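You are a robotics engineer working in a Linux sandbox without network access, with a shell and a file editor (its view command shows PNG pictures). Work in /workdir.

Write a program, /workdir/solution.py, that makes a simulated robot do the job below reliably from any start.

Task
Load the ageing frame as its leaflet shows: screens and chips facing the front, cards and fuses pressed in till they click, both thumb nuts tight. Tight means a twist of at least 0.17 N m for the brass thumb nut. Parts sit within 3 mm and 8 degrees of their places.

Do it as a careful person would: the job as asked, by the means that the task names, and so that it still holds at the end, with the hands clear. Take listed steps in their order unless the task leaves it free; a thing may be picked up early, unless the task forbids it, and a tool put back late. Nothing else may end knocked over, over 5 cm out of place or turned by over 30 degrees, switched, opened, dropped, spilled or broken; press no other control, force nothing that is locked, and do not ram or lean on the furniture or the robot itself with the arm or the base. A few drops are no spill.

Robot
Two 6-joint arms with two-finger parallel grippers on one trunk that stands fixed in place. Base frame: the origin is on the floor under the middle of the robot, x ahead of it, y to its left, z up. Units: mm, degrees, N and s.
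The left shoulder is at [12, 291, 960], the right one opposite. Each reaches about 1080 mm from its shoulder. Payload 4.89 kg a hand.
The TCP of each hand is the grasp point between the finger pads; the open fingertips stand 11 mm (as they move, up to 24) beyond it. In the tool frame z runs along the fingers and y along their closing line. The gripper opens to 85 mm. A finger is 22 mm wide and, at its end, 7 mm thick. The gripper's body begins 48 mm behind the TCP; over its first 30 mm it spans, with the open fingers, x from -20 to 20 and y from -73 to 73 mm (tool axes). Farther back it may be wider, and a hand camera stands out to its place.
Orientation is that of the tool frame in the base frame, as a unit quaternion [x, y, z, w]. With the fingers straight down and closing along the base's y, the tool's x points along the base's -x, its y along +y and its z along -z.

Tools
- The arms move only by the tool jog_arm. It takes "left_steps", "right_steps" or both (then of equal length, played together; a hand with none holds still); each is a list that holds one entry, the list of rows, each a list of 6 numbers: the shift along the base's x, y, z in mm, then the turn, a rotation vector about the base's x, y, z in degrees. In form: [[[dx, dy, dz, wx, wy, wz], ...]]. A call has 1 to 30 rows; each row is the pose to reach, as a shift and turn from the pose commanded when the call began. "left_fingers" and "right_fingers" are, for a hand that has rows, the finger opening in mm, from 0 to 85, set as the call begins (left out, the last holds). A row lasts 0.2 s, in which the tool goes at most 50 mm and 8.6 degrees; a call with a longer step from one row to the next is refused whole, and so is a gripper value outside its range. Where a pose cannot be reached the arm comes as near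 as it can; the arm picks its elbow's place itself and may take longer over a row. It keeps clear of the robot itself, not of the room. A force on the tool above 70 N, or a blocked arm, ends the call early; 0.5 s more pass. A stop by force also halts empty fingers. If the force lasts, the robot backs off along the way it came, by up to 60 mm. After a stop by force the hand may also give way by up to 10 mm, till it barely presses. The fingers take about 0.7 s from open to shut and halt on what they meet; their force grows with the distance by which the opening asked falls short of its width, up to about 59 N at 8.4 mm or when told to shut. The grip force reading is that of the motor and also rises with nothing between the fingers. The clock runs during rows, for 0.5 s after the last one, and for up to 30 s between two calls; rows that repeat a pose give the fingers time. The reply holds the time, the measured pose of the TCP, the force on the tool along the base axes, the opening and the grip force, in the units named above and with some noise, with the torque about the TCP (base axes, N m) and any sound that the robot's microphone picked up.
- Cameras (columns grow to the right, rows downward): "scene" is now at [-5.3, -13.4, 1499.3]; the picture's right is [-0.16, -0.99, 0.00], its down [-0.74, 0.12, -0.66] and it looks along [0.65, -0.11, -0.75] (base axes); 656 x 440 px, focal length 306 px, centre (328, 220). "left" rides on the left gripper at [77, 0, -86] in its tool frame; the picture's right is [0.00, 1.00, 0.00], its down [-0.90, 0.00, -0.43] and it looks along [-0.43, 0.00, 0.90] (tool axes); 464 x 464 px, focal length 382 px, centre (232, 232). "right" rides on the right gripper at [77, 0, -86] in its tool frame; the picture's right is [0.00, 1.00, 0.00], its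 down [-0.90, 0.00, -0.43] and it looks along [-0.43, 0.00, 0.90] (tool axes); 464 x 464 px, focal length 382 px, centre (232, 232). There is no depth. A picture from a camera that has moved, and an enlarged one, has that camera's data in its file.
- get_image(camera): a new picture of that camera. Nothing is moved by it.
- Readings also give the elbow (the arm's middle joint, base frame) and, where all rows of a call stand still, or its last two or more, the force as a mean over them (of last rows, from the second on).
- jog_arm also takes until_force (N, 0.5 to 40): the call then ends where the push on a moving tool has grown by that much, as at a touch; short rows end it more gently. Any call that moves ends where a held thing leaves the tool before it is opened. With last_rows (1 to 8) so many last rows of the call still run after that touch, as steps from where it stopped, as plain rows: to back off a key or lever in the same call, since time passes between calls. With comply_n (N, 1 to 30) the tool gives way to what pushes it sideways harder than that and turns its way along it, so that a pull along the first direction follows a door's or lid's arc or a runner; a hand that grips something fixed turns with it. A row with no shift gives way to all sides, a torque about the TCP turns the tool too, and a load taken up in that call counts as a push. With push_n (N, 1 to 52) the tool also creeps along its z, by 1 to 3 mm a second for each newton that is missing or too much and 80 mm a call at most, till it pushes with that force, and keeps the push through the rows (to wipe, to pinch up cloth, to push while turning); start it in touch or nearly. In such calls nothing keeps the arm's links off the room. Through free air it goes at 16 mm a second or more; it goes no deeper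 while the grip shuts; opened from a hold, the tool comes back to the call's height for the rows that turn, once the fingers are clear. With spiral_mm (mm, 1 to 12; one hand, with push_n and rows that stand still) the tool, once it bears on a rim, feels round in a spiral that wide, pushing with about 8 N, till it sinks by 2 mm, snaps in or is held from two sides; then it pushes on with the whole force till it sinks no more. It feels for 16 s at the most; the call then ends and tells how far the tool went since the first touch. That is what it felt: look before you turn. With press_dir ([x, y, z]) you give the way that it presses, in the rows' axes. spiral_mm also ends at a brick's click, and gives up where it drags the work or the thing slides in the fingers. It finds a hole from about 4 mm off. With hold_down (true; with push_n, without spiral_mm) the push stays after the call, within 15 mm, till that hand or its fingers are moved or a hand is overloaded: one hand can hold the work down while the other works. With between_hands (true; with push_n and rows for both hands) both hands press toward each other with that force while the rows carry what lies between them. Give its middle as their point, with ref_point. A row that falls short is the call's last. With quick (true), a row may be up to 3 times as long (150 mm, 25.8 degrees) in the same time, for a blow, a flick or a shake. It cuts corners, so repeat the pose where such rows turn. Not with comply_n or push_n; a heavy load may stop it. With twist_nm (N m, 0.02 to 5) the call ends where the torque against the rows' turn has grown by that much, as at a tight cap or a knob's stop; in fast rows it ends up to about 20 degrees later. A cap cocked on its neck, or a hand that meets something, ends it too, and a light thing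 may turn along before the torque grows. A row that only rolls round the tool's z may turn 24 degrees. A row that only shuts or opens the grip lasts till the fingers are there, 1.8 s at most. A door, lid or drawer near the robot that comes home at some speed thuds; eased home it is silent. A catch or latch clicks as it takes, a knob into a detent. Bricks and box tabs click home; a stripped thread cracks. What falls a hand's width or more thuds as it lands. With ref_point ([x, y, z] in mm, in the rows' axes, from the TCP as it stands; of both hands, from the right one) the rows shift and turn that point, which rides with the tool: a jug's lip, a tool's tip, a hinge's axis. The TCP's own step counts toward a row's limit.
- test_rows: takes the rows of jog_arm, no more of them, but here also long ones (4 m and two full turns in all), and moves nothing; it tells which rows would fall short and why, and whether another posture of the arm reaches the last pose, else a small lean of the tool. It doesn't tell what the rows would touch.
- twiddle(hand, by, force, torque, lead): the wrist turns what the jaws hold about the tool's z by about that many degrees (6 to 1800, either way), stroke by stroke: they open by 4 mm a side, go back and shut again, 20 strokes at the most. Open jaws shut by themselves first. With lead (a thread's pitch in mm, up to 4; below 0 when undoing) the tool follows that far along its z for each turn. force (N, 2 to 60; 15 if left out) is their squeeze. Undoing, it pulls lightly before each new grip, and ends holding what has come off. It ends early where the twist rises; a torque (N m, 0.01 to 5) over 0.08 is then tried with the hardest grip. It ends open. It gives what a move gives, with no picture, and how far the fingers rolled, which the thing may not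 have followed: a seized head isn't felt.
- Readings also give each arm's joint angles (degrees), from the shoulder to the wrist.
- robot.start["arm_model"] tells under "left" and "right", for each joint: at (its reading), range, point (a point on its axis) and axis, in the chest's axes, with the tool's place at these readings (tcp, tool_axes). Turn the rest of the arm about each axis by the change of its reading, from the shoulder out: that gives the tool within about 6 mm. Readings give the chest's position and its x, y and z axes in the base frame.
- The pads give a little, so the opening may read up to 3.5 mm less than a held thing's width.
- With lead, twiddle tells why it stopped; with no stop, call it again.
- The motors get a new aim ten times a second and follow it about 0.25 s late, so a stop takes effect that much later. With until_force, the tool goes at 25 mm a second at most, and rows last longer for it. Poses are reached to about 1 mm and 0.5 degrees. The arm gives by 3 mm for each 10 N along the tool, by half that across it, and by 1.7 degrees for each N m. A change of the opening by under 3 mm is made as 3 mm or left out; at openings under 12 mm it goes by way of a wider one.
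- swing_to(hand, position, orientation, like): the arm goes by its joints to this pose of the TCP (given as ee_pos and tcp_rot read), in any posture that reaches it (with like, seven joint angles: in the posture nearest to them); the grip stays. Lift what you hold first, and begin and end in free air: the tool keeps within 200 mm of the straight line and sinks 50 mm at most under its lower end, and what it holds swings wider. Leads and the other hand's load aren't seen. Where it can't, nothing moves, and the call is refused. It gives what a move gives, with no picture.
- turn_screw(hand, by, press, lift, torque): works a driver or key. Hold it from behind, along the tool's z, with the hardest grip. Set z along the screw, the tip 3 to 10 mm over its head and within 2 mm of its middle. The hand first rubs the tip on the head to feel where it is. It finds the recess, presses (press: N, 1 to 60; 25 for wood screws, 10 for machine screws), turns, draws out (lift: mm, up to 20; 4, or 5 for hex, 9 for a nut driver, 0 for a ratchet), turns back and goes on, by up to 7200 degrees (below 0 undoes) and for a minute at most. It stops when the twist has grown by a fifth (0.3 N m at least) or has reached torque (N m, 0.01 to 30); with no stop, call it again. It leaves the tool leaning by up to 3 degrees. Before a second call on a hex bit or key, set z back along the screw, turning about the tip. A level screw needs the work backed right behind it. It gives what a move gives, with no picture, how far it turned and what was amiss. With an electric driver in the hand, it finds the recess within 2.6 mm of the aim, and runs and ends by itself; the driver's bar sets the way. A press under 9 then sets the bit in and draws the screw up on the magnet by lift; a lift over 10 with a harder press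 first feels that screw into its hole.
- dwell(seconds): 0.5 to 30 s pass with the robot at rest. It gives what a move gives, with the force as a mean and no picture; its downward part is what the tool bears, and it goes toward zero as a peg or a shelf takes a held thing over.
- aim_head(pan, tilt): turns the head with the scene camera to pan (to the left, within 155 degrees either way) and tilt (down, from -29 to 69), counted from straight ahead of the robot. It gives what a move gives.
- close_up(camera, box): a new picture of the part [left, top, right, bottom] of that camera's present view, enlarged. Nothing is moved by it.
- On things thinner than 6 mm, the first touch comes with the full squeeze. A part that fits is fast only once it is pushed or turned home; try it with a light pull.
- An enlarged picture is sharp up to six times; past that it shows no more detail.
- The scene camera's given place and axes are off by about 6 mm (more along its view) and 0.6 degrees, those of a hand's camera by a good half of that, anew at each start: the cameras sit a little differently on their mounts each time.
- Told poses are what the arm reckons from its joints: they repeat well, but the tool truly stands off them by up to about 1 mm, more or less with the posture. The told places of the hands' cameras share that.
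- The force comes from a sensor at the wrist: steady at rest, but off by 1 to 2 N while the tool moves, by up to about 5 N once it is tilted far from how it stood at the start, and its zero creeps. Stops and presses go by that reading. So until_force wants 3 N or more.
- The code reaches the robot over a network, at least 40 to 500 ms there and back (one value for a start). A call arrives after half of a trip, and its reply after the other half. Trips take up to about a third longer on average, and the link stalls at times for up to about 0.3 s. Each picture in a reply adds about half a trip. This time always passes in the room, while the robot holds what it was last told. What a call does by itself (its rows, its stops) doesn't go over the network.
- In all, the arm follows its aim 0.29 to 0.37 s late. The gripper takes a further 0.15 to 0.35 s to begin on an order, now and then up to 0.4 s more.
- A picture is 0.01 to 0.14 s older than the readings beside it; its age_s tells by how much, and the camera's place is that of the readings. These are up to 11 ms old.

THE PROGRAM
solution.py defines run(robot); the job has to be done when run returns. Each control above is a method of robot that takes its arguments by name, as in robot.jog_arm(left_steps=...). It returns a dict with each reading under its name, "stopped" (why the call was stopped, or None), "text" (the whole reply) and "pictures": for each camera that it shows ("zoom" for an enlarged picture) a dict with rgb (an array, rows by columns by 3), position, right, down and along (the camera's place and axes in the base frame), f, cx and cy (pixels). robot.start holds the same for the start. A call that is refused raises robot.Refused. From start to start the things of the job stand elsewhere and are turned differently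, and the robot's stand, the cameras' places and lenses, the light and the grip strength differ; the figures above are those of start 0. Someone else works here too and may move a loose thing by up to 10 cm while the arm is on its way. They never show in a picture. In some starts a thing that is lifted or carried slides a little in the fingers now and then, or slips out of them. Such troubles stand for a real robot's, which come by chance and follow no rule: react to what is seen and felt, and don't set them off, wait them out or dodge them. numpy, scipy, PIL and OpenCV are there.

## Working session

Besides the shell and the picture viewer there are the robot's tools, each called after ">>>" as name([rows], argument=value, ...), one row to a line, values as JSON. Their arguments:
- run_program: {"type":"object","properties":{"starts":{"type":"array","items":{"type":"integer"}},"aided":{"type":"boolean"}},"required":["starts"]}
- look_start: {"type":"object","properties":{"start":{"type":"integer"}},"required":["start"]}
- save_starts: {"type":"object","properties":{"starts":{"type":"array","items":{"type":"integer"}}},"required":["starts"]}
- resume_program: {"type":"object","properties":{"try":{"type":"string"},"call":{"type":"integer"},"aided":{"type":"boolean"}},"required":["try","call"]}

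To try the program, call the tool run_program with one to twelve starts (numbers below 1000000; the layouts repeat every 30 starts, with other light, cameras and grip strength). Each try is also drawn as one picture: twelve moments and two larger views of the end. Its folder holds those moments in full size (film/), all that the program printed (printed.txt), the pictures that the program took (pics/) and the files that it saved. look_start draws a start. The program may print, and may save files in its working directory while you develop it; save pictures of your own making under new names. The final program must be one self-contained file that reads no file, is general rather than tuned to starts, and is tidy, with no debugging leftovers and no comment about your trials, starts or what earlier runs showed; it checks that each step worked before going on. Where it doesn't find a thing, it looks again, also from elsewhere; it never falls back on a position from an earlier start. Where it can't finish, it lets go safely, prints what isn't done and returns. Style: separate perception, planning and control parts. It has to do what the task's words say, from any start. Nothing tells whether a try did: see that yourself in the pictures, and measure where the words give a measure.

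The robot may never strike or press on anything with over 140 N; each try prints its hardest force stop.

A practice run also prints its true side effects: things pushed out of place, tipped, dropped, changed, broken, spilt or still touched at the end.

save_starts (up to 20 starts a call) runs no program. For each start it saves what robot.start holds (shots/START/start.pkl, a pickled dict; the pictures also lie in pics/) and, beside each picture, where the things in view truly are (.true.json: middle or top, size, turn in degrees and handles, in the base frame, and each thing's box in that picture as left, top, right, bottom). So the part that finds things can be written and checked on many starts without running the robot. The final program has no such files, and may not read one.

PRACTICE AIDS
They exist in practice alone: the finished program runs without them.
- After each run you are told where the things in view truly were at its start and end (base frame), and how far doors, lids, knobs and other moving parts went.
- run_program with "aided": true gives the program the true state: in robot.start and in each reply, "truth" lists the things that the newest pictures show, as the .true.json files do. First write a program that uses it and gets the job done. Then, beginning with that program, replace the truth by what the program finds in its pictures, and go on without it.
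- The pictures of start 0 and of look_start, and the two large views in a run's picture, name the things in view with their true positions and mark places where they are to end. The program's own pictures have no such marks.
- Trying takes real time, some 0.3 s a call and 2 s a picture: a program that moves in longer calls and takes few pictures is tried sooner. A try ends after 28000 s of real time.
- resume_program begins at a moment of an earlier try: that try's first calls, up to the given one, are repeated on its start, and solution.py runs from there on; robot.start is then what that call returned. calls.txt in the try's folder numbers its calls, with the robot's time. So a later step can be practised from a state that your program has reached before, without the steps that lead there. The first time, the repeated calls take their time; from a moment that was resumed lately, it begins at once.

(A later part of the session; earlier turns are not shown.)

```bash
cd /workdir; grep -n "MOVE\|MISHAP\|STOPPED" runs/029_start63/log.txt | cut -c1-220 | head -50
```

```text
82:[35 88s] MOVE pattern card seat right ((0, 0, 39), 0, 0, 4.50, , ) 0.46 from [211.23  85.97 -23.97   2.27   0.01   0.08]
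117:[57 140s] MOVE driver card 1 seat right ((0, 0, 39), 0, 0, 4.50, , ) 0.36 from [211.66  17.56 -23.99   1.3    0.02  -0.06]
152:[79 188s] MOVE driver card 2 seat right ((0, 0, 39), 0, 0, 4.50, , ) 0.39 from [211.45  51.76 -23.98   1.7    0.02  -0.07]
189:[102 238s] MOVE driver card 3 seat right ((0, 0, 39), 0, 0, 4.50, , ) 0.41 from [211.25 153.39 -23.98   1.88   0.02  -0.02]
224:[124 287s] MOVE driver card 4 seat right ((0, 0, 39), 0, 0, 4.50, , ) 0.41 from [211.31 119.6  -23.97   2.04   0.02   0.04]
259:[146 332s] MOVE fuse 1 seat right ((0, 0, 14), 0, 0, 4, , ) 0.23 from [ 200.14 -138.52  -23.3     0.      0.      0.18]
297:[170 382s] MOVE fuse 2 seat right ((0, 0, 14), 0, 0, 4, , ) 0.23 from [199.89 -36.79 -23.3    0.     0.     0.35]
340:[198 453s] MOVE fuse 3 (rest, [ 53.25 -38.25   2.6   84.92  35.18  35.18]) right ((0.00, -1.80, 13.00), -90, -90, 3, touch, ) 22.00 from [ 255.55 -127.15  -25.4    59.32   82.91   82.91]
371:[217 509s] MOVE fuse 3 (rest, [200.19 -36.69 -23.3    0.     0.   179.97]) right ((0.00, -1.80, 14.50), -90, -35, 3, touch, ) 15.74 from [ 53.24 -38.35   2.6   84.89  35.3   35.3 ]
408:[239 564s] MOVE fuse 3 seat right ((0, 0, 14), 180, 0, 4, , ) 0.25 from [ 199.88  -36.47  -23.09    0.02    0.42 -179.83]
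448:[264 614s] MOVE fuse 4 (rest, [ 63.5  -50.57   4.4  -83.56 -13.31  37.63]) right (pinch, 20.61, 28.09, 4.25) 4.93 from [226.71 -92.95 -24.1  -83.56 -13.31  37.63]
485:[287 702s] MOVE fuse 4 (rest, [ 63.2  -50.81   3.1  -87.92 -22.61  22.61]) right ((0.00, 1.80, 13.00), 90, -90, 3, touch, ) 0.04 from [ 62.99 -50.86   2.6  -87.92 -22.61  22.61]
517:[307 779s] MOVE fuse 4 (rest, [ 63.21 -50.81   3.1  -87.91 -22.66  22.66]) right ((0.00, 1.80, 13.00), 90, -90, 3, touch, ) 0.04 from [ 63.29 -50.09   2.6  -87.91 -22.66  22.66]
551:[328 859s] MOVE fuse 4 (rest, [ 63.2  -50.81   3.1  -87.92 -22.61  22.61]) right ((0.00, 1.80, 13.00), 90, -90, 3, touch, ) 0.04 from [ 64.11 -50.45   2.6  -87.92 -22.61  22.61]
587:[350 939s] MOVE fuse 4 (rest, [ 63.2  -50.81   3.1  -87.93 -22.58  22.58]) right ((0.00, 1.80, 13.00), 90, -90, 3, touch, ) 0.04 from [ 63.8  -50.16   2.6  -87.93 -22.58  22.58]
621:[371 1017s] MOVE fuse 4 (rest, [ 63.19 -50.81   3.1  -87.93 -22.57  22.57]) right ((0.00, 1.80, 13.00), 90, -90, 3, touch, ) 0.04 from [ 63.57 -50.45   2.6  -87.93 -22.57  22.57]
655:[392 1097s] MOVE fuse 4 (rest, [ 63.21 -50.8    3.1  -87.9  -22.72  22.72]) right ((0.00, 1.80, 13.00), 90, -90, 3, touch, ) 0.04 from [ 63.12 -50.19   2.6  -87.9  -22.72  22.72]
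693:[415 1176s] MOVE fuse 4 (rest, [ 63.23 -50.8    3.1  -87.88 -22.81  22.81]) right ((0.00, 1.80, 13.00), 90, -90, 3, touch, ) 0.04 from [ 63.39 -50.31   2.6  -87.88 -22.81  22.81]
727:[436 1250s] MOVE fuse 4 (rest, [ 63.23 -50.79   3.1  -87.87 -22.88  22.88]) right ((0.00, 1.80, 13.00), 90, -90, 3, touch, ) 0.04 from [ 63.6  -50.09   2.6  -87.87 -22.88  22.88]
757:[455 1323s] MOVE fuse 4 (rest, [ 63.27 -50.77   3.1  -87.82 -23.15  23.15]) right ((0.00, 1.80, 13.00), 90, -90, 3, touch, ) 0.04 from [ 63.37 -50.59   2.6  -87.82 -23.15  23.15]
793:[477 1400s] MOVE fuse 4 (rest, [ 63.27 -50.77   3.1  -87.82 -23.17  23.17]) right ((0.00, 1.80, 13.00), 90, -90, 3, touch, ) 0.04 from [ 63.97 -50.45   2.6  -87.82 -23.17  23.17]
827:[498 1474s] MOVE fuse 4 (rest, [ 63.28 -50.77   3.1  -87.81 -23.22  23.22]) right ((0.00, 1.80, 13.00), 90, -90, 3, touch, ) 0.04 from [ 63.74 -50.69   2.6  -87.81 -23.22  23.22]
864:[521 1553s] STOPPED fuse 4 couldn't be fitted
```

```bash
cd /workdir && cat src/57_planner.py
```

```text
class Move:
    """One part's trip in one hand: to its seat, or, where seat is None, to a rest on the way.

    After a makeshift move it is open how the part will come to lie.
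    """

    def __init__(self, thing, arm, grip, target, seat, cost, makeshift=False):
        self.thing, self.arm, self.grip, self.target, self.seat, self.cost = thing, arm, grip, target, seat, cost
        self.makeshift = makeshift


class Planner:
    """Chooses the arm, the grip and the rests for a part. Of the arms it needs only their kinematic chains."""

    RELAY_COST, SECOND_ARM_COST, FAILURE_COST, MAKESHIFT_COST = 6.0, 4.0, 4.0, 36.0

    def __init__(self, bench, arms):
        self.bench, self.arms = bench, arms

    def holding_cost(self, arm, grip, pose, obstacles):
        """How awkward it is to hold a part at a pose with a grip; infinite where it is out of reach or too tight."""
        tool = raised(pose @ grip.pose, 0.5 * grip.by_touch)
        lean = 180.0 - tilt_of(tool)
        if lean > 62 or abs(tool[2, 1]) > 0.6:
            return np.inf
        hand = hand_solids(grip.opening)
        if clearance(carried(tool, finger_solids(grip.width) + hand), obstacles, 1.0) < 0.3:
            return np.inf
        way = [solid for height in (3, 15, 35) for solid in carried(over(tool, height), hand)]
        gap = clearance(way, obstacles, 3.0)
        joints = arm.chain.solve(tool) if gap > 0.5 else None
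        if joints is None or arm.chain.solve(raised(tool, 35), relaxed=True) is None:
            return np.inf
        if clearance(arm.chain.solids(joints), obstacles, 5.0) < 5.0:
            return np.inf
        camera_low = max(-tool[2, 0], 0.0)
        return lean / 12 + 3 * camera_low + (3.0 - gap) + max(0.0, 25 - joints[2]) / 12 + abs(joints[5]) / 400

    def seating_cost(self, arm, grip, seat, pose, obstacles):
        """The same at a seat. A hard push wants the tool upright, and any seat a firm grip."""
        cost = self.holding_cost(arm, grip, pose, obstacles) + 20 * (grip not in GRIPS[seat.kind])
        return cost + seat.clicks * (180.0 - tilt_of(pose @ grip.pose)) / 3

    def holds(self, thing, improvised=()):
        """Each arm with each grip, and what that choice costs by itself."""
        grips = GRIPS[thing.kind] + FALLEN_GRIPS[thing.kind] * thing.lies + list(improvised)
        return [(arm, grip, grip.cost + k * self.SECOND_ARM_COST + self.FAILURE_COST * thing.failed.count(grip))
                for k, arm in enumerate(self.arms) for grip in grips]

    def direct_move(self, things, seat):
        """The cheapest way to bring one of these parts to a seat in one go, or None."""
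        best, least = None, np.inf
        for thing in things:
            obstacles = self.bench.obstacles([thing], unknown=True)
            for arm, grip, cost in self.holds(thing):
                cost += len(thing.failed)
                if cost + (180.0 - tilt_of(thing.pose @ grip.pose)) / 12 >= least:
                    continue
                cost += self.holding_cost(arm, grip, thing.pose, obstacles)
                for target in seat.poses(self.bench.frame) if cost < least else ():
                    total = cost + self.seating_cost(arm, grip, seat, target, obstacles)
                    if total < least:
                        best, least = Move(thing, arm, grip, target, seat, total), total
        return best

    def open_spots(self, thing):
        """Places where a part can be laid down with room all round: on the frame, or else on the bench."""
        bench, size = self.bench, np.ptp(np.concatenate(thing.kind.bulk), axis=0).max()
        spots = ([bench.frame @ shift(x, -45) for x in (60, -60, 0)]
                 + [bench.ground @ shift(x, -145) for x in (90, 30, -30, -90)]
                 + [bench.ground @ shift(x, y) for x, y in ((-210, 70), (-210, 130), (60, 145), (-60, 145), (0, 145))])
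        room = block(0, 0, size + 31, min(size + 17, 90), (0, 9))
        parts = [solid for other in bench.things if other is not thing for solid in other.solids()]
        return [spot for spot in spots if clearance([carry(spot, room)], parts) > 0][:3]

    def rests(self, thing):
        """Poses in which a part can be put down, to be taken again another way."""
        bench, kind = self.bench, thing.kind
        holders = [pose for held, pose in bench.holders if held is kind or kind in CARDS and held is PATTERN_CARD]
        if kind is FUSE and bench.fuse_rack is not None:
            holders = [bench.fuse_rack @ shift(0, y, FUSE_IN_HOLDER) for y in FUSE_HOLDERS]
        stances = [np.eye(4)] + [DISPLAY_ON_SIDE] * (kind is DISPLAY and thing.lies)
        in_holders = [holder @ turn(Z * spin) @ stance for holder in holders for spin in FACES for stance in stances]
        in_open = []
        if kind in (CRADLE, BAR, NUT):
            in_open += [bench.ground @ shift(x, y) @ turn(Z * yaw)
                        for x, y in ((0, -140), (-90, -140), (90, -140), (-210, 70), (-210, 130), (0, 145))
                        for yaw in (0, 90, 180, -90)]
        if kind is FUSE or thing.lies and kind is not BAR:
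            lying = kind.lying(thing.pose[2, 1] > 0 or kind is FUSE)
            in_open += [spot @ turn(Z * yaw) @ lying for spot in self.open_spots(thing)
                        for yaw in ((0, 45, -45) if kind is FUSE else range(0, 360, 45))]
        others = [solid for other in bench.things if other is not thing for solid in other.solids()]
        fixed = bench.obstacles([thing], unknown=True)
        in_open = [pose for pose in in_open if clearance(carried(raised(pose, 1.0), kind.bulk), fixed, 1.0) > 0.5]
        return [pose for pose in in_holders + in_open if clearance(carried(pose, kind.bulk), others, 5.0) >= 5.0]

    def relayed_move(self, thing, seat, improvised=()):
        """The first move of the cheapest way to a seat by one or two rests, or None."""
        obstacles, holds = self.bench.obstacles([thing], unknown=True), self.holds(thing, improvised)
        seats = seat.poses(self.bench.frame)
        poses = [thing.pose] + self.rests(thing)
        costs = np.array([[self.holding_cost(arm, grip, pose, obstacles) for arm, grip, _ in holds] for pose in poses]
                         + [[self.seating_cost(arm, grip, seat, pose, obstacles) for arm, grip, _ in holds]
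                            for pose in seats])
        legs = costs[:, None] + costs[None] + [cost for _, _, cost in holds]
        to_go = legs.min(2)[:, -len(seats):].min(1)
        to_go = np.minimum(to_go, (legs.min(2) + to_go + self.RELAY_COST).min(1))
        totals = (legs[0] + to_go[:, None] + self.RELAY_COST + len(thing.failed))[1:-len(seats)]
        if not totals.size or totals.min() == np.inf:
            return None
        rest, hold = np.unravel_index(totals.argmin(), totals.shape)
        return Move(thing, *holds[hold][:2], poses[1 + rest], None, totals.min())

    def makeshift_move(self, thing, improvised):
        """A move that lifts a part out of a tight spot or an odd attitude, in any grip that holds.

        It lays the part down in the open, as flat as it can.
        """
        bench, kind = self.bench, thing.kind
        obstacles = bench.obstacles([thing], unknown=True)
        offers = [(arm, grip, cost) for arm, grip, cost in self.holds(thing, improvised) if grip not in thing.failed]
        options = []
        for arm, grip, cost in offers:
            cost += self.holding_cost(arm, grip, thing.pose, obstacles) / 4
            for tip in [0 * Y] + either_way(25 * Y, 50 * Y, 33 * X) if cost < np.inf else ():
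                pose = thing.pose @ grip.pose @ turn(tip) @ inverse(grip.pose)
                options.append((cost + 12 * (1 - abs(pose[2, 2 if kind in (BAR, NUT) else 1])) + length(tip) / 25, arm, grip, pose))
        for cost, arm, grip, pose in sorted(options, key=lambda option: option[0])[:60]:
            lowest = np.concatenate(carried(pose, kind.bulk + carried(grip.pose, finger_solids(grip.opening))))[:, 2].min()
            middle = np.concatenate(carried(pose, kind.bulk)).mean(0)
            for spot, yaw in itertools.product(self.open_spots(thing), (0, 60, -60, 120, -120)):
                target = spot @ placed(0.5 * Z, yaw - yaw_of(spot)) @ shift(*-middle[:2], -lowest) @ pose
                if (clearance(carried(target, kind.bulk), obstacles, 1.0) > 0.3
                        and self.holding_cost(arm, grip, target, obstacles) < np.inf):
                    return Move(thing, arm, grip, target, None, cost, makeshift=True)
        return None

    def improvised_move(self, thing, seat):
        """A move for a part that the usual grips don't suit, or None."""
        improvised = pinches(thing, self.bench.obstacles([thing], unknown=True))
        return (thing.kind is not FUSE and self.relayed_move(thing, seat, improvised)) or self.makeshift_move(thing, improvised)

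    def best_move(self, things, seat):
        best = self.direct_move(things, seat)
        if best is None or best.cost > 2 * self.RELAY_COST + 4:
            moves = [best] + [self.relayed_move(thing, seat) for thing in things]
            best = min((move for move in moves if move), key=lambda move: move.cost, default=None)
        if best is None or best.cost > self.MAKESHIFT_COST and seat.kind is FUSE:
            moves = (self.improvised_move(thing, seat) for thing in things if not thing.doubtful)
            best = next((move for move in moves if move), best)
        return best

    def plan(self, seat):
        """The next move toward filling a seat, or None. A part that has fallen comes first, as it may be in the way."""
        things = self.bench.loose(seat.kind)
        fallen = [thing for thing in things if len(thing.failed) < 3 and (
            thing.lies and seat.kind is not FUSE or clearance(thing.solids(), [self.bench.over_frame], 1.0) < 0)]
        return fallen and self.best_move(fallen, seat) or self.best_move(things, seat)

    def is_free(self, arm, pose, opening):
        """Whether a hand can stand at a pose with room to spare."""
        joints = arm.chain.solve(pose, relaxed=True)
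        return joints is not None and clearance(carried(pose, hand_solids(opening)) + arm.chain.solids(joints),
                                                self.bench.obstacles(unknown=True), 8.0) >= 8.0

    def sighting(self, arm, tool, kind):
        """Pose near a grip, and opening, from which the hand's camera sees the part well."""
        back = 190 if kind is BAR else 55
        aside = shift(*carry(self.bench.frame, -45 * Y) - self.bench.frame[:3, 3]) if kind is DISPLAY else np.eye(4)
        for distance, rise in ((back, 0), (back, 20), (55, 20), (45, 40), (20, 60), (0, 60), (0, 90)):
            pose = aside @ raised(hover_pose(tool, distance), rise)
            if self.is_free(arm, pose, WIDE_OPEN):
                return pose, WIDE_OPEN
        return over(tool, 35), None

    def lookouts(self, point, distance, spins, camera_seats):
        """Arms and poses from which a hand's camera looks at a point, the handiest first."""
        for arm, lean, spin in itertools.product(self.arms, (0, 15, 30), spins):
            pose = viewpoint(arm.chain, camera_seats[arm], point, yaw_of(self.bench.frame) + spin, lean, distance)
            if self.is_free(arm, pose, WIDE_OPEN):
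                yield arm, pose

    def press_grip(self, arm, thing, spots):
        """The handiest way to set the shut fingers on a part's top at each of these spots, or None."""
        obstacles = self.bench.obstacles([thing], unknown=True)
        grips = [Grip((0, 0, 0), spin, lean, -11 * np.sin(np.radians(abs(lean))), 0, 0)
                 for spin in FACES + EDGES for lean in LEANS[:5]]
        costs = [sum(self.holding_cost(arm, grip, spot, obstacles) for spot in spots) for grip in grips]
        return grips[int(np.argmin(costs))] if min(costs) < np.inf else None
```

```bash
cd /workdir && cat src/45_bench.py
```

```text
class Thing:
    """One part, where it was last seen. views are close pictures of it there; failed lists grips that went wrong.

    A doubtful part has to be looked at from several sides before it is taken.
    """

    def __init__(self, kind, pose, score=1.0):
        self.kind, self.pose, self.score = kind, pose, score
        self.fitted = False
        self.doubtful = self.lies
        self.views = []
        self.failed = []

    @property
    def middle(self):
        return carry(self.pose, self.kind.middle)

    @property
    def lies(self):
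        return tilt_of(self.pose) > 30

    def solids(self):
        return carried(self.pose, self.kind.bulk)


def surroundings(thing, margin):
    """Points that span a part with a margin round it."""
    points = np.concatenate(thing.solids())
    return np.concatenate([points + margin * step for step in (X, -X, Y, -Y)])


SETTLING_ANGLES = {FUSE: 8.0, DISPLAY: 4.0, BAR: 15.0, CRADLE: 5.0, NUT: 12.0}


class Bench:
    """What is known of the bench: the frame, the racks, the leaflet and the parts.

    ROOM is the bench's top and the wall behind it. AREA is where parts are looked for, round the frame. The hands
    stay clear of the kit that stands to its right, and of the bench's back as long as the leaflet's place isn't known.
    """

    AREA = np.array([(-430, -240, 0), (390, -240, 0), (390, 440, 0), (-430, 440, 0)], float)
    NEIGHBOUR = [box((330, 900), (-35, 440), (0, 25)), box((340, 900), (-22, 40), (0, 175)),
                 box((520, 900), (-260, 440), (0, 175)), box((280, 900), (190, 440), (0, 300))]
    BACK = [box((-260, 280), (180, 440), (0, 300))]
    ROOM = [block(0, 0, 3000, 3000, (-40, 0)), box((-1500, 1500), (440, 540), (0, 1500))]

    def __init__(self, frame):
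        self.frame = frame
        self.things, self.holders = [], []
        self.fuse_rack = self.leaflet = None
        self.last_loss = None
        self.decoys = []
        self.surveyed = False

    @property
    def ground(self):
        """The frame's pose, let down onto the bench."""
        return self.frame @ shift(z=-FRAME_HEIGHT)

    @property
    def height(self):
        return self.frame[2, 3] - FRAME_HEIGHT

    @property
    def over_frame(self):
        """A box round the space on the frame."""
        return carry(self.frame, block(0, 0, 2 * FRAME_HALF[0], 2 * FRAME_HALF[1], (0, 70)))

    def local(self, point):
        return carry(inverse(self.frame), point)

    def racks(self):
        solids = [solid for kind, pose in self.holders for solid in carried(pose, HOLDERS[kind])]
        return solids + ([] if self.fuse_rack is None else carried(self.fuse_rack, FUSE_RACK))

    def obstacles(self, but=(), unknown=False):
        """Boxes round everything but these things; with unknown, also round the places to stay out of."""
        solids = carried(self.ground, self.ROOM) + carried(self.frame, [FRAME_BODY] + SOCKETS + STUDS + PEGS) + self.racks()
        if self.leaflet is not None:
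            solids += carried(self.leaflet, LEAFLET)
        if unknown:
            solids += carried(self.ground, self.NEIGHBOUR + (self.BACK if self.leaflet is None else []))
        return solids + [solid for thing in self.things if thing not in but for solid in thing.solids()]

    def support(self, point):
        """Height of the bench, the frame or the rack's plate under a point."""
        plates = [carry(pose, HOLDERS[kind][0]) for kind, pose in self.holders] + [carry(self.frame, FRAME_BODY)]
        if self.fuse_rack is not None:
            plates.append(carry(self.fuse_rack, FUSE_RACK[0]))
        middles, axes, halves = box_frames(plates)
        under = np.all(np.abs(np.einsum("nkc,nc->nk", axes, point - middles))[:, :2] < halves[:, :2], 1)
        return float(np.max((middles + halves)[under, 2], initial=self.height))

    def is_work_area(self, view, point):
        """Whether a point lies on the kit's part of the bench, and isn't seen as a picture on the leaflet."""
        place = self.local(point)[:2]
        hiding = carried(self.ground, self.BACK) if self.leaflet is None else carried(self.leaflet, LEAFLET[:1])
        return (np.all((place > self.AREA[0, :2]) & (place < self.AREA[2, :2]))
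                and not blocked(view.eye, point[None], hiding + carried(self.ground, self.NEIGHBOUR[:2]))[0])

    def stances(self, kind, point):
        """Ways in which a part may rest near a point, as poses over the surface that bears it."""
        square = turn(Z * yaw_of(self.frame))
        if kind in HOLDERS:
            return [square @ shift(z=RACK_FLOOR)]
        if kind is NUT:
            return [np.eye(4)]
        step = {BAR: 2.0, CRADLE: 6.0, FUSE: 12.0}[kind]
        spins = [square @ turn(Z * yaw) for yaw in np.arange(0, kind.period, step)]
        if kind is not FUSE:
            return spins
        lying = [spin @ shift(z=2.6) @ turn(X * 90.0) for spin in spins]
        at_holder = self.fuse_rack is None or any(
            length((carry(self.fuse_rack, (0, y, 0)) - point)[:2]) < 12 for y in FUSE_HOLDERS)
        return lying + ([square @ shift(z=FUSE_IN_HOLDER)] if at_holder else [])

    def settled(self, kind, pose, thing=None):
        """A part's pose, set square on what bears it if it nearly rests so and has room for that; else just not sunk in."""
        axis = int(np.argmax(np.abs(pose[2, :3])))
        level = Rotation.align_vectors([Z], [pose[:3, axis] * np.sign(pose[2, axis])])[0].as_rotvec(degrees=True)
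        middle = carry(pose, kind.bulk[0].mean(0))
        square = shift(*middle) @ turn(level) @ shift(*-middle) @ pose
        rise = self.support(middle) - np.concatenate(carried(square, kind.bulk))[:, 2].min()
        if (length(level) < SETTLING_ANGLES.get(kind, 0) and abs(rise) < (1.5 if kind is FUSE else 2.5)
                and not stands_in_holder(kind, pose)
                and (kind is FUSE or clearance(carried(raised(square, rise + 1), kind.bulk), self.obstacles([thing])) > -1)):
            return raised(square, rise)
        sunk = max(self.support(corner) - corner[2] for corner in carry(pose, kind.bulk[0]))
        return raised(pose, sunk) if 0 < sunk < 2.5 else pose

    def loose(self, kind):
        return [thing for thing in self.things if thing.kind is kind and not thing.fitted]

    def of_colour(self, cue, but=None):
        """The solids of the known parts that have a cue's colour."""
        return [solid for thing in self.things if thing.kind.cue == cue and thing is not but
                for solid in carried(thing.pose, thing.kind.coloured)]

    def missing(self):
        return [kind for kind in KINDS if sum(thing.kind is kind for thing in self.things) < kind.count]

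    def lose(self, thing):
        """Forgets a part that isn't where it was."""
        self.things.remove(thing)
        self.last_loss, self.decoys, self.surveyed = thing.middle, [], False

    def dismiss(self, thing):
        """Forgets what only looked like a part."""
        self.things.remove(thing)
        self.decoys.append((thing.kind, thing.middle))
        self.surveyed = False

    def forget(self, kind):
        """Forgets all about the loose parts of a kind, so that they are looked for afresh."""
        self.things = [thing for thing in self.things if thing.fitted or thing.kind is not kind]
        self.decoys = []

    def is_decoy(self, thing):
        return any(kind is thing.kind and length(spot - thing.middle) < 15 for kind, spot in self.decoys)

    def update(self, view, kinds=KINDS):
        """Takes in what a picture shows of the loose parts: drops those that are gone, and adds new ones.

        A part that turns up after a loss may have fallen, so it is doubtful; so is a card whose chip doesn't show.
        """
        for kind in kinds:
            for thing in self.loose(kind):
                in_sight, shown = colour_shown(view, kind, thing.pose, self.obstacles([thing]))
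                if in_sight > 0.3 and shown < 0.4:
                    log('gone', kind.name, self.local(thing.middle), in_sight, shown)  #dev
                    self.lose(thing)
            missing = kind.count - sum(thing.kind is kind for thing in self.things)
            if missing <= 0:
                continue
            found = []
            for rough, score in find_parts(view, kind, self):
                fit = resting_pose([view], kind, rough, self.obstacles())
                found.append(Thing(kind, self.settled(kind, fit.pose) if fit.support > 0.3 else rough, score + fit.support))
                log('found', kind.name, self.local(found[-1].middle), yaw_of(fit.pose), tilt_of(fit.pose), 'score', score, fit.support)  #dev
            found = [thing for thing in found if thing.score > 1.1 and not self.is_decoy(thing)]
            for thing in sorted(found, key=lambda each: -each.score)[:missing]:
                thing.doubtful |= (self.last_loss is not None
                                   or kind in CARDS and facing(view, kind, thing.pose, self.obstacles()) < 0.05)
                self.things.append(thing)
                self.note_holder(thing)

    def note_holder(self, thing):
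        """Notes the piece of rack that a card or a display stands in."""
        if thing.kind in HOLDERS and not thing.doubtful and not thing.lies and thing.pose[2, 3] < self.height + 2 * RACK_FLOOR:
            pose = placed(thing.pose[:3, 3], yaw_of(self.frame))
            self.holders = [each for each in self.holders if length(each[1][:3, 3] - pose[:3, 3]) > 15]
            self.holders.append((thing.kind, pose))
```

```bash
cd /workdir && cat src/52_grips.py; grep -n "def laid_flat" -A22 src_run27/*.py | cut -d- -f3- | head -40
```

```text
class Grip:
    """A way to hold a part: pose is the tool's pose in the part's frame.

    The fingers close on point, along the part's y when spin is 0, and reach past it by bite. A lean
    above 0 raises the camera's side; aside moves the pads toward the camera. play is the room at each pad
    before the fingers close. With by_touch, the fingertips feel for the surface that the part lies on.
    With sideways, the part's x counts as its up.
    """

    def __init__(self, point, spin, lean, bite, width, play=5.0, cost=0.0, aside=0.0, by_touch=False, sideways=False):
        self.pose = (shift(*point) @ turn(Y * 90 * sideways) @ turn(Z * spin) @ turn(Y * lean) @ FINGERS_DOWN
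                     @ shift(aside, 0, bite - tip_reach(width)))
        self.width, self.opening, self.cost, self.by_touch = width, width + 2 * play, cost, by_touch
        self.least_width = max(width / 2, width - 3)
        self.label = (tuple(point), spin, lean, play, 'touch' * by_touch, 'sideways' * sideways)  #dev


class Pinch:
    """A grip that is made up for a part in a tight spot."""

    by_touch = True

    def __init__(self, pose, width, opening, cost):
        self.pose, self.width, self.opening, self.cost = pose, width, opening, cost
        self.least_width = min(width / 2, 3.0)
        self.label = ('pinch', width, opening, cost)  #dev

    def resembles(self, other):
        return length(step_between(self.pose, other.pose) * (1, 1, 1, 0.2, 0.2, 0.2)) < 4


def either_way(*angles):
    return [sign * angle for angle in angles for sign in (1, -1)]


FACES, EDGES = (0, 180), (90, -90)
LEANS = [0] + either_way(10, 20, 28, 35, 42)
SLANTS = either_way(33, 39, 45, 52, 60, 75, 90, 105, 120, 135)


def flat_grips(point, width, depth, leans, play, cost, sideways=False):
    """Grips by the edges of a part that lies on a face: the fingertips reach down to depth below a point in it.

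    At a lean of 90 the tool stands square on the face; otherwise a corner of each pad holds the part.
    Below 62 the same grip can then hold the part upright.
    """
    grips = []
    for spin, lean in itertools.product(EDGES, leans):
        under = -depth * np.sign(spin) * np.sign(lean)
        aside = 0.0 if abs(lean) == 90 else -11.0 * np.sign(lean) * np.sign(90 - abs(lean))
        grips.append(Grip(point + under * Y, spin, lean, 0, width, play, cost, aside, True, sideways))
    return grips


def all_round(point, spins, bite, width, play, cost, sideways=False):
    """Grips on a point from every side."""
    return [Grip(point, spin, lean, bite, width, play, cost, sideways=sideways) for spin in spins for lean in range(-165, 181, 15)]


def card_grips(width):
    return ([Grip((0, 0, 39), spin, lean, 8, 8, 4.5) for spin in FACES for lean in LEANS]
            + [Grip((0, 0, 28), spin, lean, 9, width, 4, 3.0) for spin in EDGES for lean in LEANS])


def fallen_card_grips(width):
    return (flat_grips((0, 0, 39), width, 2.9, SLANTS, 3.5, 2.0) + all_round((0, 0, 39), EDGES, 5, width, 3.5, 1.5)
            + all_round((0, 0, 16), EDGES, 7, width, 3.5, 4.0) + all_round((0, 0, 39), FACES, 4, 8, 4.5, 1.0)
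            + flat_grips((0, 0, 22), 44, 0.5, SLANTS[4:], 3.5, 5.0, True) + all_round((0, 0, 22), EDGES, 7, 44, 3.5, 4.0, True))


GRIPS = {
    PATTERN_CARD: card_grips(52.0),
    DRIVER_CARD: card_grips(34.0),
    FUSE: ([Grip((0, 0, 14), spin, lean, 4.5 - abs(lean) / 9, 5, 4) for spin in FACES for lean in LEANS[:5]]
           + [Grip((0, 0, 14), spin, lean, 4.5 - abs(lean) / 9, 19, 3, 1.0) for spin in EDGES for lean in LEANS[:7]]
           + flat_grips((0, 0, 14.5), 19, 1.8, (-35, -40), 3, 0.0)
           + flat_grips((0, 0, 13), 19, 1.8, (90, -90), 3, 0.0)
           + flat_grips((0, 0, 13), 19, 1.8, (-50, -60, 60, -75, 75, 105, -105, 120, -120, 135), 3, 0.5)),
    BAR: [Grip((x, 0, 1), spin, 0, 0, 16, 5, abs(x) / 20) for spin in FACES for x in (0, 30, -30, 60, -60)],
    NUT: [Grip((0, 0, 4.5), spin, 0, 0, 23, 5) for spin in range(0, 360, 30)],
    CRADLE: ([Grip((x, 0, 9), spin, lean, 6.5 - abs(lean) / 6, 20, 4, abs(x) / 20)
              for spin in FACES for x in (0, -25) for lean in LEANS[:7]]
             + [Grip((40, -6.25, 42), spin, lean, 8, 14, 4, 4.0) for spin in EDGES for lean in LEANS[:7]]
             + [Grip((40, -6.25, 42), spin, lean, 8, 7.5, 5, 6.0) for spin in FACES for lean in LEANS[:7]]),
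    DISPLAY: [Grip((2, 0, 38), spin, lean, 8, 2.3, 5.5, spin / 60) for spin in FACES for lean in LEANS[:7]],
}

# Further grips for parts that have fallen over.
FALLEN_GRIPS = {
    PATTERN_CARD: fallen_card_grips(52.0),
    DRIVER_CARD: fallen_card_grips(34.0),
    FUSE: [Grip((0, 0, 13), spin, lean, 1.5, 5, 4, 2.0) for spin in FACES for lean in either_way(45, 65, 90, 135) + [180]],
    BAR: [Grip((x, 0, 4), spin, lean, 5, 8, 5, abs(x) / 20, sideways=True)
          for spin in EDGES for lean in either_way(90) for x in (0, 50, -50)],
    NUT: [Grip((0, 0, 9), spin, lean, 0.5 if lean % 90 else 4, 23, 4, 2.0)
          for spin in range(0, 360, 30) for lean in either_way(45, 90, 135) + [180]],
    CRADLE: (flat_grips((40, -6.25, 40), 14, 3.1, SLANTS, 4, 3.0) + all_round((40, -6.25, 42), EDGES, 6, 14, 4, 3.0)
             + all_round((-8, 0, 8), FACES, 4, 20, 4, 3.0) + all_round((-8, 0, 8), EDGES, 5, 16, 4, 3.0, True)),
    DISPLAY: (flat_grips((0, 0, 46), 65.6, 0.75, SLANTS[:12], 3, 5.0)
              + flat_grips((0, 0, 8), 65.6, 0.75, either_way(110, 130, 150), 3, 5.0)
              + flat_grips((-8, 0, 24.25), 48.5, 0.75, either_way(60, 120, 140), 3.5, 4.0, True)
              + flat_grips((20, 0, 24.25), 48.5, 0.75, SLANTS[:12], 3.5, 3.0, True)
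              + flat_grips((4, 0, 24.25), 48.5, 0.75, SLANTS[12:], 3.5, 3.0, True)
              + all_round((14, 0, 24.25), EDGES, 6, 48.5, 3.5, 2.0, True) + all_round((8, 0, 30), FACES, 4, 2.3, 5.5, 1.0)),
}


def squeeze(points):
    """How the pads would close on a part, given as a point for each mm, from the middle of the fingertips in the tool's axes.

    Gives the risk that it escapes, the middle and the width of what they hold, and the opening that it needs; or None.
    """
    held, rims, passed = (points[(abs(points[:, 0]) < 11 - inset) & (points[:, 2] < -inset)] for inset in (1.8, 0, -1.5))
    if len(held) < 65:
        return None
    low, high = held[:, 1].min(), held[:, 1].max()
    first, second = held[held[:, 1] < low + 0.6][:, ::2], held[held[:, 1] > high - 0.6][:, ::2]
    skew = KDTree(first).query(second)[0].min() / max(high - low, 1.0)
    middle, width = (low + high) / 2, np.ptp(rims[:, 1])
    wedge, opening = (width - (high - low)) / 1.8, 2 * (np.abs(passed[:, 1] - middle).max() + 2.5)
    if skew > 0.5 or wedge > 1.0 or high - low < 1.5 or opening > WIDE_OPEN:
        return None
    risk = 10 * skew + 4 * wedge + 4 / np.sqrt(min(len(first), len(second))) + 3 * max(1 - len(held) / 2300, 0)
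    return risk, middle, width, opening


def pinch_attitudes(thing):
    """Attitudes of the tool in which the pads meet a part's faces squarely. A fuse is small enough to take any."""
    if thing.kind is FUSE:
        return [turn(Z * yaw) @ turn(Y * lean) @ turn(X * roll) @ FINGERS_DOWN
                for yaw, lean, roll in itertools.product(range(0, 180, 10), (0, 25, -25, 42, -42), (0, 12, -12))]
    return [turn(Z * np.degrees(np.arctan2(-x, y))) @ turn(X * np.degrees(np.arcsin(z))) @ turn(Y * lean) @ FINGERS_DOWN
            for x, y, z in thing.pose[:3, :3].T if abs(z) < 0.6 for lean in range(-50, 51, 10)]


def pinches(thing, obstacles):
    """Grips on a part for which the fingers have room: the safest for each attitude of the tool."""
    firm, limp = ([GLASS], [PULL_TAB, FLEX_TAIL]) if thing.kind is DISPLAY else (thing.kind.bulk, [])
    body = np.concatenate([box(*(np.linspace(low, high, int(high - low) + 2) for low, high in zip(solid.min(0), solid.max(0))))
                           for solid in firm])
    body = carry(thing.pose, body)
    near = [solid for solid in obstacles if clearance([solid], thing.solids(), 45.0) < 45.0] + carried(thing.pose, limp)
    found = []
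    for attitude in pinch_attitudes(thing):
        points, holds = carry(inverse(attitude), body), []
        for aside in np.arange(points[:, 0].min() - 6, points[:, 0].max() + 6, thing.kind.span / 12):
            strip = points[abs(points[:, 0] - aside) < 12.5]
            strip = strip[strip[:, 2] < strip[:, 2].min() + 16]
            for depth in strip[:, 2].min() + np.arange(2.5, 14, 0.75):
                tips = carry(attitude, box((aside - 11, aside + 11), [strip[:, 1].mean()], [depth]))
                hold = tips[:, 2].min() > body[:, 2].min() - 1.5 and squeeze(strip - (aside, 0, depth))
                if hold:
                    risk, middle, width, opening = hold
                    holds.append((risk + (180 - tilt_of(attitude)) / 25,
                                  attitude @ shift(aside, middle, depth - tip_reach(width)), width, opening))
        for risk, tool, width, opening in sorted(holds, key=lambda hold: hold[0]):
            fingers = finger_solids(width) + finger_solids(opening)
            if all(clearance(carried(raised(tool, rise), fingers), near, 2.0) > 0.3 + rise for rise in (0.9, 0.0)):
                found += [Pinch(inverse(thing.pose) @ tool @ turn(Z * spin), width, opening, risk) for spin in FACES]
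                break
    fresh = [pinch for pinch in found if not any(pinch.resembles(other) for other in thing.failed)]
    return sorted(fresh, key=lambda pinch: pinch.cost)[:60]


def hover_pose(tool, distance=55.0):
    """Pose short of a grip, from which the hand's camera has the part in its middle."""
    return tool @ shift(z=-distance)


def viewpoint(chain, camera_seat, point, yaw, lean, distance):
    """Pose of a tool whose camera looks at a point from a distance. It leans toward the arm's shoulder."""
    outward = np.radians(chain.bearing(point))
    attitude = turn(np.array([np.sin(outward), -np.cos(outward), 0]) * lean) @ turn(Z * yaw) @ FINGERS_DOWN
    return shift(*point) @ attitude @ shift(*-carry(camera_seat, Z * distance))


def over(tool, height):
    """Pose from which the open fingers come down on a grip: above it, in the plane of the pads."""
    upward = Z - tool[:3, 1] * tool[2, 1]
    return shift(*upward * height / length(upward)) @ tool
src_run27/45_bench.py:115:    def laid_flat(self, kind, pose):
        """A lying part's pose, laid flat on what is under its middle."""
        middle, normal = carry(pose, kind.middle), pose[:3, 1] * np.sign(pose[2, 1])
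        height = self.support(middle) + np.ptp(kind.bulk[0][:, 1]) / 2
        level = Rotation.align_vectors([Z], [normal])[0].as_rotvec(degrees=True)
        return shift(*middle[:2], height) @ turn(level) @ shift(*-middle) @ pose

    def settled(self, kind, pose):
        """A part's pose, laid flat if it nearly lies so, and not sunk into what bears it."""
        if kind in (FUSE, DISPLAY) and abs(pose[2, 1]) > np.cos(np.radians(8 if kind is FUSE else 1.5)):
            flat = self.laid_flat(kind, pose)
            if length(carry(flat, kind.middle) - carry(pose, kind.middle)) < 1.5:
                return flat
        sunk = max(self.support(corner) - corner[2] for corner in carry(pose, kind.bulk[0]))
        return raised(pose, sunk) if 0 < sunk < 1.5 else pose

    def loose(self, kind):
        return [thing for thing in self.things if thing.kind is kind and not thing.fitted]

    def of_colour(self, cue, but=None):
        """The solids of the known parts that have a cue's colour."""
        return [solid for thing in self.things if thing.kind.cue == cue and thing is not but
                for solid in carried(thing.pose, thing.kind.coloured)]
```

```bash
cd /workdir && grep -n "def lying" -B22 -A8 src/20_kit.py; sed -n 448,486p runs/029_start63/log.txt | cut -c1-170 | grep -v "jog_arm\|close_up" 
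```

```text
43-
44-    coloured holds its solids in the cue's colour, of which the first few (badge) show nothing else; plain holds
45-    its other solids. front and back hold light and dark patches on those faces. Turned half round its twin axis,
46-    it looks nearly the same.
47-    """
48-
49-    def __init__(self, name, cue, count, coloured, plain=(), badge=None, bulk=None, period=360.0, twin_axis=None,
50-                 front=None, back=None):
51-        self.name, self.cue, self.count, self.period = name, cue, count, period
52-        self.coloured, self.plain, self.front, self.back = list(coloured), list(plain), front or {}, back or {}
53-        self.badge = self.coloured[:badge]
54-        self.bulk = bulk or self.coloured + self.plain
55-        self.spots = np.concatenate([filling(solid) for solid in self.badge])
56-        self.middle = (self.spots.min(0) + self.spots.max(0)) / 2
57-        self.height = float(np.concatenate(self.bulk)[:, 2].max())
58-        self.twin = None if twin_axis is None else shift(*self.middle) @ turn(180 * twin_axis) @ shift(*-self.middle)
59-        self.skins = {cue: skin(self.coloured, 50), "dark": skin(self.plain[:1], 80)} if front else {cue: skin(self.coloured, 110)}
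60-        points, areas = self.skins[cue]
61-        self.centre = np.average(points, axis=0, weights=np.linalg.norm(areas, axis=1))
62-        self.size = float(np.sqrt(np.linalg.norm(areas, axis=1).sum() / 2))
63-        self.span = float(np.linalg.norm(np.concatenate(self.bulk) - self.centre, axis=1).max())
64-
65:    def lying(self, on_front):
66-        """Its pose when it lies on its front or its back, round the origin."""
67-        attitude = turn(X * (90.0 if on_front else -90.0))
68-        points = carry(attitude, np.concatenate(self.bulk))
69-        return shift(*-(points.min(0) + points.max(0))[:2] / 2, -points[:, 2].min()) @ attitude
70-
71-    def model(self, eye):
72-        """What an eye at this point of the part's frame can make out, by cue."""
73-        patches = {} if abs(eye[1]) < 0.2 * length(eye) else self.front if eye[1] < 0 else self.back
[264 614s] MOVE fuse 4 (rest, [ 63.5  -50.57   4.4  -83.56 -13.31  37.63]) right (pinch, 20.61, 28.09, 4.25) 4.93 from [226.71 -92.95 -24.1  -83.56 -13.31  37.63]
[266 648s] facing fuse -0.95 0.93 0.98 ((1.59, 0.64))
[266 648s] inspect fuse 2 [226.64 -93.14 -24.16 -83.32 -13.07  38.  ] moved [-0.18 -0.09 -0.07  0.37  0.25  0.1 ] 0.93 134.00
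[266 648s]   together [-0.07 -0.05 -0.36  0.37  0.03 -0.01] 0.97 332.00
[268 653s] settle [ 0.2  -0.57 -0.22 -0.14 -0.07  0.26]
[269 654s] settle [-0.4   0.23  0.18 -0.3   0.21 -0.1 ]
[270 656s] settle [-0.1   0.03  0.18 -0.14 -0.07  0.12]
[273 663s] take -0.28 20.10 [0.24 0.17 0.23] [-0.03 -0.1  -0.12]
[277 669s]   as taken [ 0.15 -0.    0.09  0.02 -0.12  0.04  0.08  0.02  0.06 -0.04] 0.97 78.00 41.91
[277 669s]   slid [ 0.22 -0.    0.1  -0.02 -0.4   0.05  0.09  0.    0.05  0.02] 0.99 78.00 43.59
[277 669s] in hand [ 0.15 -0.    0.09  0.02 -0.12  0.04  0.08  0.02  0.06 -0.04] 0.97 78.00 truth (([ 0.3  0.1 -0. ], 83, 83, (780.00, 791.00)))
[277 669s] frame as seen [0. 0. 0.] 0.00 0
[278 674s] settle [ 0.03 -0.31  0.1   0.01 -0.26 -0.31]
[279 676s] settle [ 0.03  0.09 -0.8  -0.15  0.02  0.06]
[279 676s] above [ 63.49 -50.6   17.19 -83.41 -13.23  37.63]
[281 680s] contact [ 63.7  -50.39   3.59 -83.41 -13.23  37.63]
[287 702s] any pose fuse [111.] [0.99] (1)
[287 702s] facing fuse -2.35 1.00 0.96 ((0.78, -0.28), (0.94, -0.35))
[287 702s] study fuse 2 [ 62.97 -50.85   1.41 -85.26 -21.23  23.68] 1.00 215.00 (([-0.3 -1.3 -0.3], 90, 87, (768.00, 773.00)))
[287 702s] MOVE fuse 4 (rest, [ 63.2  -50.81   3.1  -87.92 -22.61  22.61]) right ((0.00, 1.80, 13.00), 90, -90, 3, touch, ) 0.04 from [ 62.99 -50.86   2.6  -87.92 -22.61 
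```

```bash
cd /workdir && cat src/76_trip.py
```

```text
class Mishap(Exception):
    """A move went wrong, or doesn't suit any more; the job looks again and plans anew."""


class Trip:
    """Carries out one move: takes the part, brings it to its target and leaves it there."""

    TIGHT = 0.25
    FUSE_CREEP = 0.6
    RETRY_SHIFTS = ((0, 0), (0.7, 0), (0, 0), (0, 0.9), (0, -0.9), (-0.9, 0))

    def __init__(self, station, move):
        self.station, self.bench, self.planner = station, station.bench, station.planner
        self.thing, self.kind, self.arm, self.grip = move.thing, move.thing.kind, move.arm, move.grip
        self.target, self.seat, self.makeshift = move.target, move.seat, move.makeshift
        self.camera = station.cameras[self.arm]
        self.held, self.sure = None, True

    def run(self):
        self.station.call_up(self.arm)
        self.sight()
        origin = self.thing.pose
        try:
            self.take()
            if self.seat and self.set_in():
                self.let_go()
                self.confirm()
            elif self.seat or not self.put_down(self.target):
                self.put_down(origin)
                self.fail("it didn't go in")
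        finally:
            if self.held is not None:
                self.abandon()

    def fail(self, reason):
        self.thing.failed.append(self.grip)
        raise Mishap(reason)

    def go_to_sighting(self, pose):
        place, opening = self.planner.sighting(self.arm, pose @ self.grip.pose, self.kind)
        return self.station.travel(self.arm, place, opening or self.grip.opening)

    def sight(self):
        """Looks at the part from near its grip, and makes sure that the grip still suits."""
        if not self.go_to_sighting(self.thing.pose):
            self.fail("there is no way to it")
        if not self.station.inspect(self.camera, self.thing):
            raise Mishap("it doesn't lie as it was last seen")
        obstacles = self.bench.obstacles([self.thing], unknown=True)
        pose = raised(self.thing.pose, 0.4 * self.grip.by_touch)
        if self.planner.holding_cost(self.arm, self.grip, pose, obstacles) == np.inf:
            raise Mishap("the grip doesn't suit")

    def take(self):
        arm, grip, thing = self.arm, self.grip, self.thing
        tool = thing.pose @ grip.pose
        if not self.station.travel(arm, over(tool, 30), grip.opening):
            self.fail("there is no way to it")
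        arm.settle(over(tool, 30))
        thing.views = []
        for height, stride in ((6, 4.0), (-2.5 * grip.by_touch, 1.0)):
            if arm.feel(over(arm.pose, over(tool, height)[2, 3] - arm.pose[2, 3]), 4, stride):
                break
        short = arm.pose[2, 3] - tool[2, 3]
        gripped = short < 1.5 and grip.least_width < arm.set_fingers(0) < grip.width + 2.0
        slack = inverse(arm.pose) @ tool
        log('take', short, arm.width, slack[:3, 3], rotvec_of(slack))  #dev
        if not gripped:
            self.let_go()
            thing.doubtful = True
            self.fail("the fingers didn't get hold of it")
        self.held = nudge(np.r_[slack[:3, 3], rotvec_of(slack)] * (1, 0, 1, 0, 1, 0)) @ inverse(grip.pose)
        self.lift(14)

    @property
    def part(self):
        """The held part's pose."""
        return self.arm.pose @ self.held

    def height_over(self, pose):
        return self.part[2, 3] - pose[2, 3]

    def lift(self, height):
        self.arm.ease()
        self.arm.move(raised(self.arm.pose, height), 4)
        self.check_hold()

    def check_hold(self):
        if self.arm.width < self.grip.least_width:
            self.thing.pose = self.part
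            self.bench.lose(self.thing)
            self.held = None
            self.arm.ease()
            self.arm.move(raised(self.arm.pose, 40), 10, self.grip.opening)
            raise Mishap("it slipped out of the fingers")

    def hover_height(self, pose, entry):
        """The least height over a pose at which the hand and the part have room to move sideways."""
        solids = hand_solids(self.arm.width) + carried(self.held, self.kind.bulk)
        obstacles = self.bench.obstacles([self.thing])
        for height in entry + np.arange(8, 60, 6):
            if clearance(carried(raised(pose, height) @ inverse(self.held), solids), obstacles) >= 6.0:
                return height
        return entry + 8

    def bring(self, pose, height):
        """Carries the part to a height over a pose. Tells whether it arrived."""
        tool = raised(pose, height) @ inverse(self.held)
        arrived = (length(step_between(self.arm.pose, tool)) < 6
                   or self.station.travel(self.arm, tool, stride=35, load=carried(self.held, self.kind.bulk),
                                          but=[self.thing]))
        self.check_hold()
        return arrived

    def look_in_hand(self):
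        """Measures how the part sits in the fingers, or finds that this isn't sure any more. Gives the hand's picture."""
        arm, thing = self.arm, self.thing
        thing.pose = self.part
        points = surroundings(thing, 14)
        views = [self.camera.look(points), self.station.scene.look(points, 1.3)]
        fit = held_pose(views, self.kind, arm.pose, self.held, self.grip.width, self.bench.obstacles([thing]))
        log('in hand', fit.values, fit.support, fit.count, 'truth', truth_off(self.station, thing))  #dev
        self.sure = fit.support > 0.55 or fit.count < 20
        if fit.support > 0.55:
            thing.pose, self.held = fit.pose, inverse(arm.pose) @ fit.pose
        return views[0]

    def approach(self, pose, entry, strict=False):
        """Lines the part up over a pose and lowers it till it touches. Tells whether it got there.

        If strict, it only does so when it is sure how the part sits in the fingers.
        """
        arm, bench = self.arm, self.bench
        hover = self.hover_height(pose, entry)
        if not self.bring(pose, hover):
            return False
        view = self.look_in_hand()
        if strict and not self.sure:
            return False
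        if self.kind is FUSE or self.kind in CARDS:
            frame = frame_as_seen(view, bench.frame, [each for thing in bench.things for each in thing.solids()])
            log('frame as seen', frame.values, frame.support, frame.count)  #dev
            if frame.support > 0.7 and frame.count > 40:
                pose = frame.pose @ inverse(bench.frame) @ pose
        arm.settle(raised(pose, hover) @ inverse(self.held))
        log('above', show(self.station, self.part))  #dev
        for height, stride in ((entry + 2.5, 3.0), (-3.0, 1.0)):
            if arm.feel(raised(arm.pose, height - self.height_over(pose)), 4, stride):
                break
        log('contact', show(self.station, self.part))  #dev
        self.check_hold()
        return True

    def back_out(self, pose, entry):
        self.lift(max(self.hover_height(pose, entry) - self.height_over(pose), 3.0))

    def lies_at(self, pose, height):
        """Whether a new look shows the held part in line with a pose, and no higher over it than this."""
        self.look_in_hand()
        off = step_between(pose, self.part)
        log('lies at', off)  #dev
        return self.sure and length(off[:2]) < 2.5 and -2.5 < off[2] < height and length(off[3:]) < 6.0

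    @property
    def clicked(self):
        return self.station.link.clicked

    def set_in(self):
        """Brings the part home in its seat. Tells whether it went in.

        Under the hard push that a fuse needs the hand creeps away from the shoulder, so it starts a little short.
        """
        drive = self.push_in if self.seat.clicks else self.screw_down if self.kind is NUT else self.slip_in
        inward = -turn(Z * self.arm.chain.bearing(self.target[:3, 3]))[:3, :2]
        self.station.link.clicked = False
        for aside in np.add(self.RETRY_SHIFTS, (self.FUSE_CREEP * (self.kind is FUSE), 0)):
            if self.approach(shift(*inward @ aside) @ self.target, self.seat.entry, True) and drive(self.target, self.seat.entry):
                return True
            self.back_out(self.target, self.seat.entry)
        return False

    def push_in(self, pose, entry):
        """Pushes a card or a fuse into its socket. Tells whether it is in, with or without its click."""
        arm = self.arm
        for force, highest in ((12, entry + 3.0), (26, entry + 0.3), (40, entry)):
            if not self.clicked and self.height_over(pose) < highest:
                arm.shove(force, self.height_over(pose))
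                log('push', force, show(self.station, self.part))  #dev
        arm.ease()
        log('eased', show(self.station, self.part))  #dev
        self.check_hold()
        return self.clicked or (self.height_over(pose) < entry - 2.5 and self.lies_at(pose, entry - 2.5))

    def find_opening(self, pose, entry):
        """If the part bears on the rim of its hole or slot: pushes lightly, and then feels round for it."""
        for options in ({}, {"spiral_mm": 2.5}):
            if entry - 2.5 < self.height_over(pose) < entry + 3.0:
                self.arm.press(10, **options)
                self.arm.ease()
                log('opening', options, show(self.station, self.part))  #dev
                self.check_hold()

    def slip_in(self, pose, entry):
        """Lets a part down onto its pins or into its slot. Tells whether it is down."""
        self.find_opening(pose, entry)
        if self.height_over(pose) > 1.5:
            self.arm.feel(raised(self.arm.pose, -3 - self.height_over(pose)), 8, 1.0)
            log('deeper', show(self.station, self.part))  #dev
            self.check_hold()
        return self.lies_at(pose, min(entry - 2.5, 5.5))

    def screw_down(self, pose, entry):
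        """Runs a nut down its stud. Tells whether it is tight; if it isn't, it is in the fingers again."""
        arm = self.arm
        self.find_opening(pose, entry)
        height = self.height_over(pose)
        if height > entry - 2.5:
            return False
        for _ in range(6):
            reply = arm.twiddle(1800, self.TIGHT, THREAD_PITCH)
            height = max(height - THREAD_PITCH * reply["fingers rolled"] / 360, 0.0)
            log('twiddle', reply['stopped'], height, show(self.station, self.part))  #dev
            if "torque asked for" in (reply["stopped"] or "") and height < 2.5:
                return True
            if self.height_over(pose) > height + 1.5:
                arm.feel(raised(arm.pose, height - self.height_over(pose)), 5, 2.0)
        for _ in range(4):
            arm.twiddle(-1800, 2 * self.TIGHT, -THREAD_PITCH)
            if arm.width < self.grip.width + 2.5:
                return False
        self.let_go()
        raise Trouble("a thumb nut neither tightens nor comes off")

    def put_down(self, pose):
        """Leaves the part at a rest, or where it came from. Tells whether it did."""
        thing, kind = self.thing, self.kind
        entry = HOLDER_DEPTHS[kind] if stands_in_holder(kind, pose) and not self.makeshift else 0.0
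        for _ in range(3):
            if self.approach(pose, max(entry, 4.0)) and (not entry or self.slip_in(pose, entry) or not self.sure):
                thing.pose = self.bench.settled(kind, self.part, thing)
                as_planned = self.sure and self.height_over(pose) < 1.5 and not self.makeshift
                thing.doubtful = not as_planned or thing.lies and (kind is not FUSE or self.seat is not None)
                thing.failed = thing.failed if self.seat else []
                self.let_go()
                return True
            self.back_out(pose, entry)
        return False

    def abandon(self):
        """Sets the part down on whatever is under it."""
        self.arm.ease()
        self.arm.feel(raised(self.arm.pose, self.bench.height - 2 - self.part[2, 3]), 5, 3.0)
        self.thing.pose, self.thing.doubtful = self.part, True
        self.let_go()

    def let_go(self):
        self.arm.ease()
        self.arm.set_fingers(self.grip.opening)
        self.held = None
        self.arm.move(over(self.arm.pose, 25), 6)

    def press_home(self):
        """Presses on the part's top with the shut fingers till it clicks. Tells whether it is home."""
        arm, pose = self.arm, self.thing.pose @ shift(z=self.kind.height)
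        grip = self.planner.press_grip(arm, self.thing, [pose])
        if grip is None or not self.station.travel(arm, raised(pose, 20) @ grip.pose, 0):
            return False
        arm.settle(raised(pose, 15) @ grip.pose)
        home = (self.target @ shift(z=self.kind.height) @ grip.pose)[2, 3]
        if arm.feel(raised(arm.pose, home - 2 - arm.pose[2, 3]), 5, 1.5):
            for force in (26, 40, 40):
                if not self.clicked and arm.pose[2, 3] < home + self.seat.entry:
                    arm.shove(force, 5.0)
            arm.ease()
        proud = arm.pose[2, 3] - home
        log('pressed home', self.clicked, proud)  #dev
        arm.move(raised(arm.pose, 25), 6)
        return self.clicked or abs(proud) < 1.0

    def confirm(self):
        """Looks whether the part sits in its seat, and presses it home if it hasn't clicked yet."""
        thing = self.thing
        thing.pose = self.target
        self.go_to_sighting(self.target)
        fit = self.station.check_seat(self.camera, thing)
        off = step_between(self.target, fit.pose)
        log('seated', show(self.station, fit.pose), fit.support, truth_near(self.station, thing))  #dev
        unclicked = self.seat.clicks and not self.clicked
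        if fit.support < (0.72 if unclicked else 0.6):
            self.bench.lose(thing)
            raise Mishap("it isn't in its seat")
        thing.pose = fit.pose
        if not (sits_at(raised(self.target, off[2]), fit.pose) and self.press_home() if unclicked
                else sits_at(self.target, fit.pose)):
            self.fail("it doesn't sit right")
        thing.pose, thing.fitted, self.seat.thing = self.target, True, thing
```

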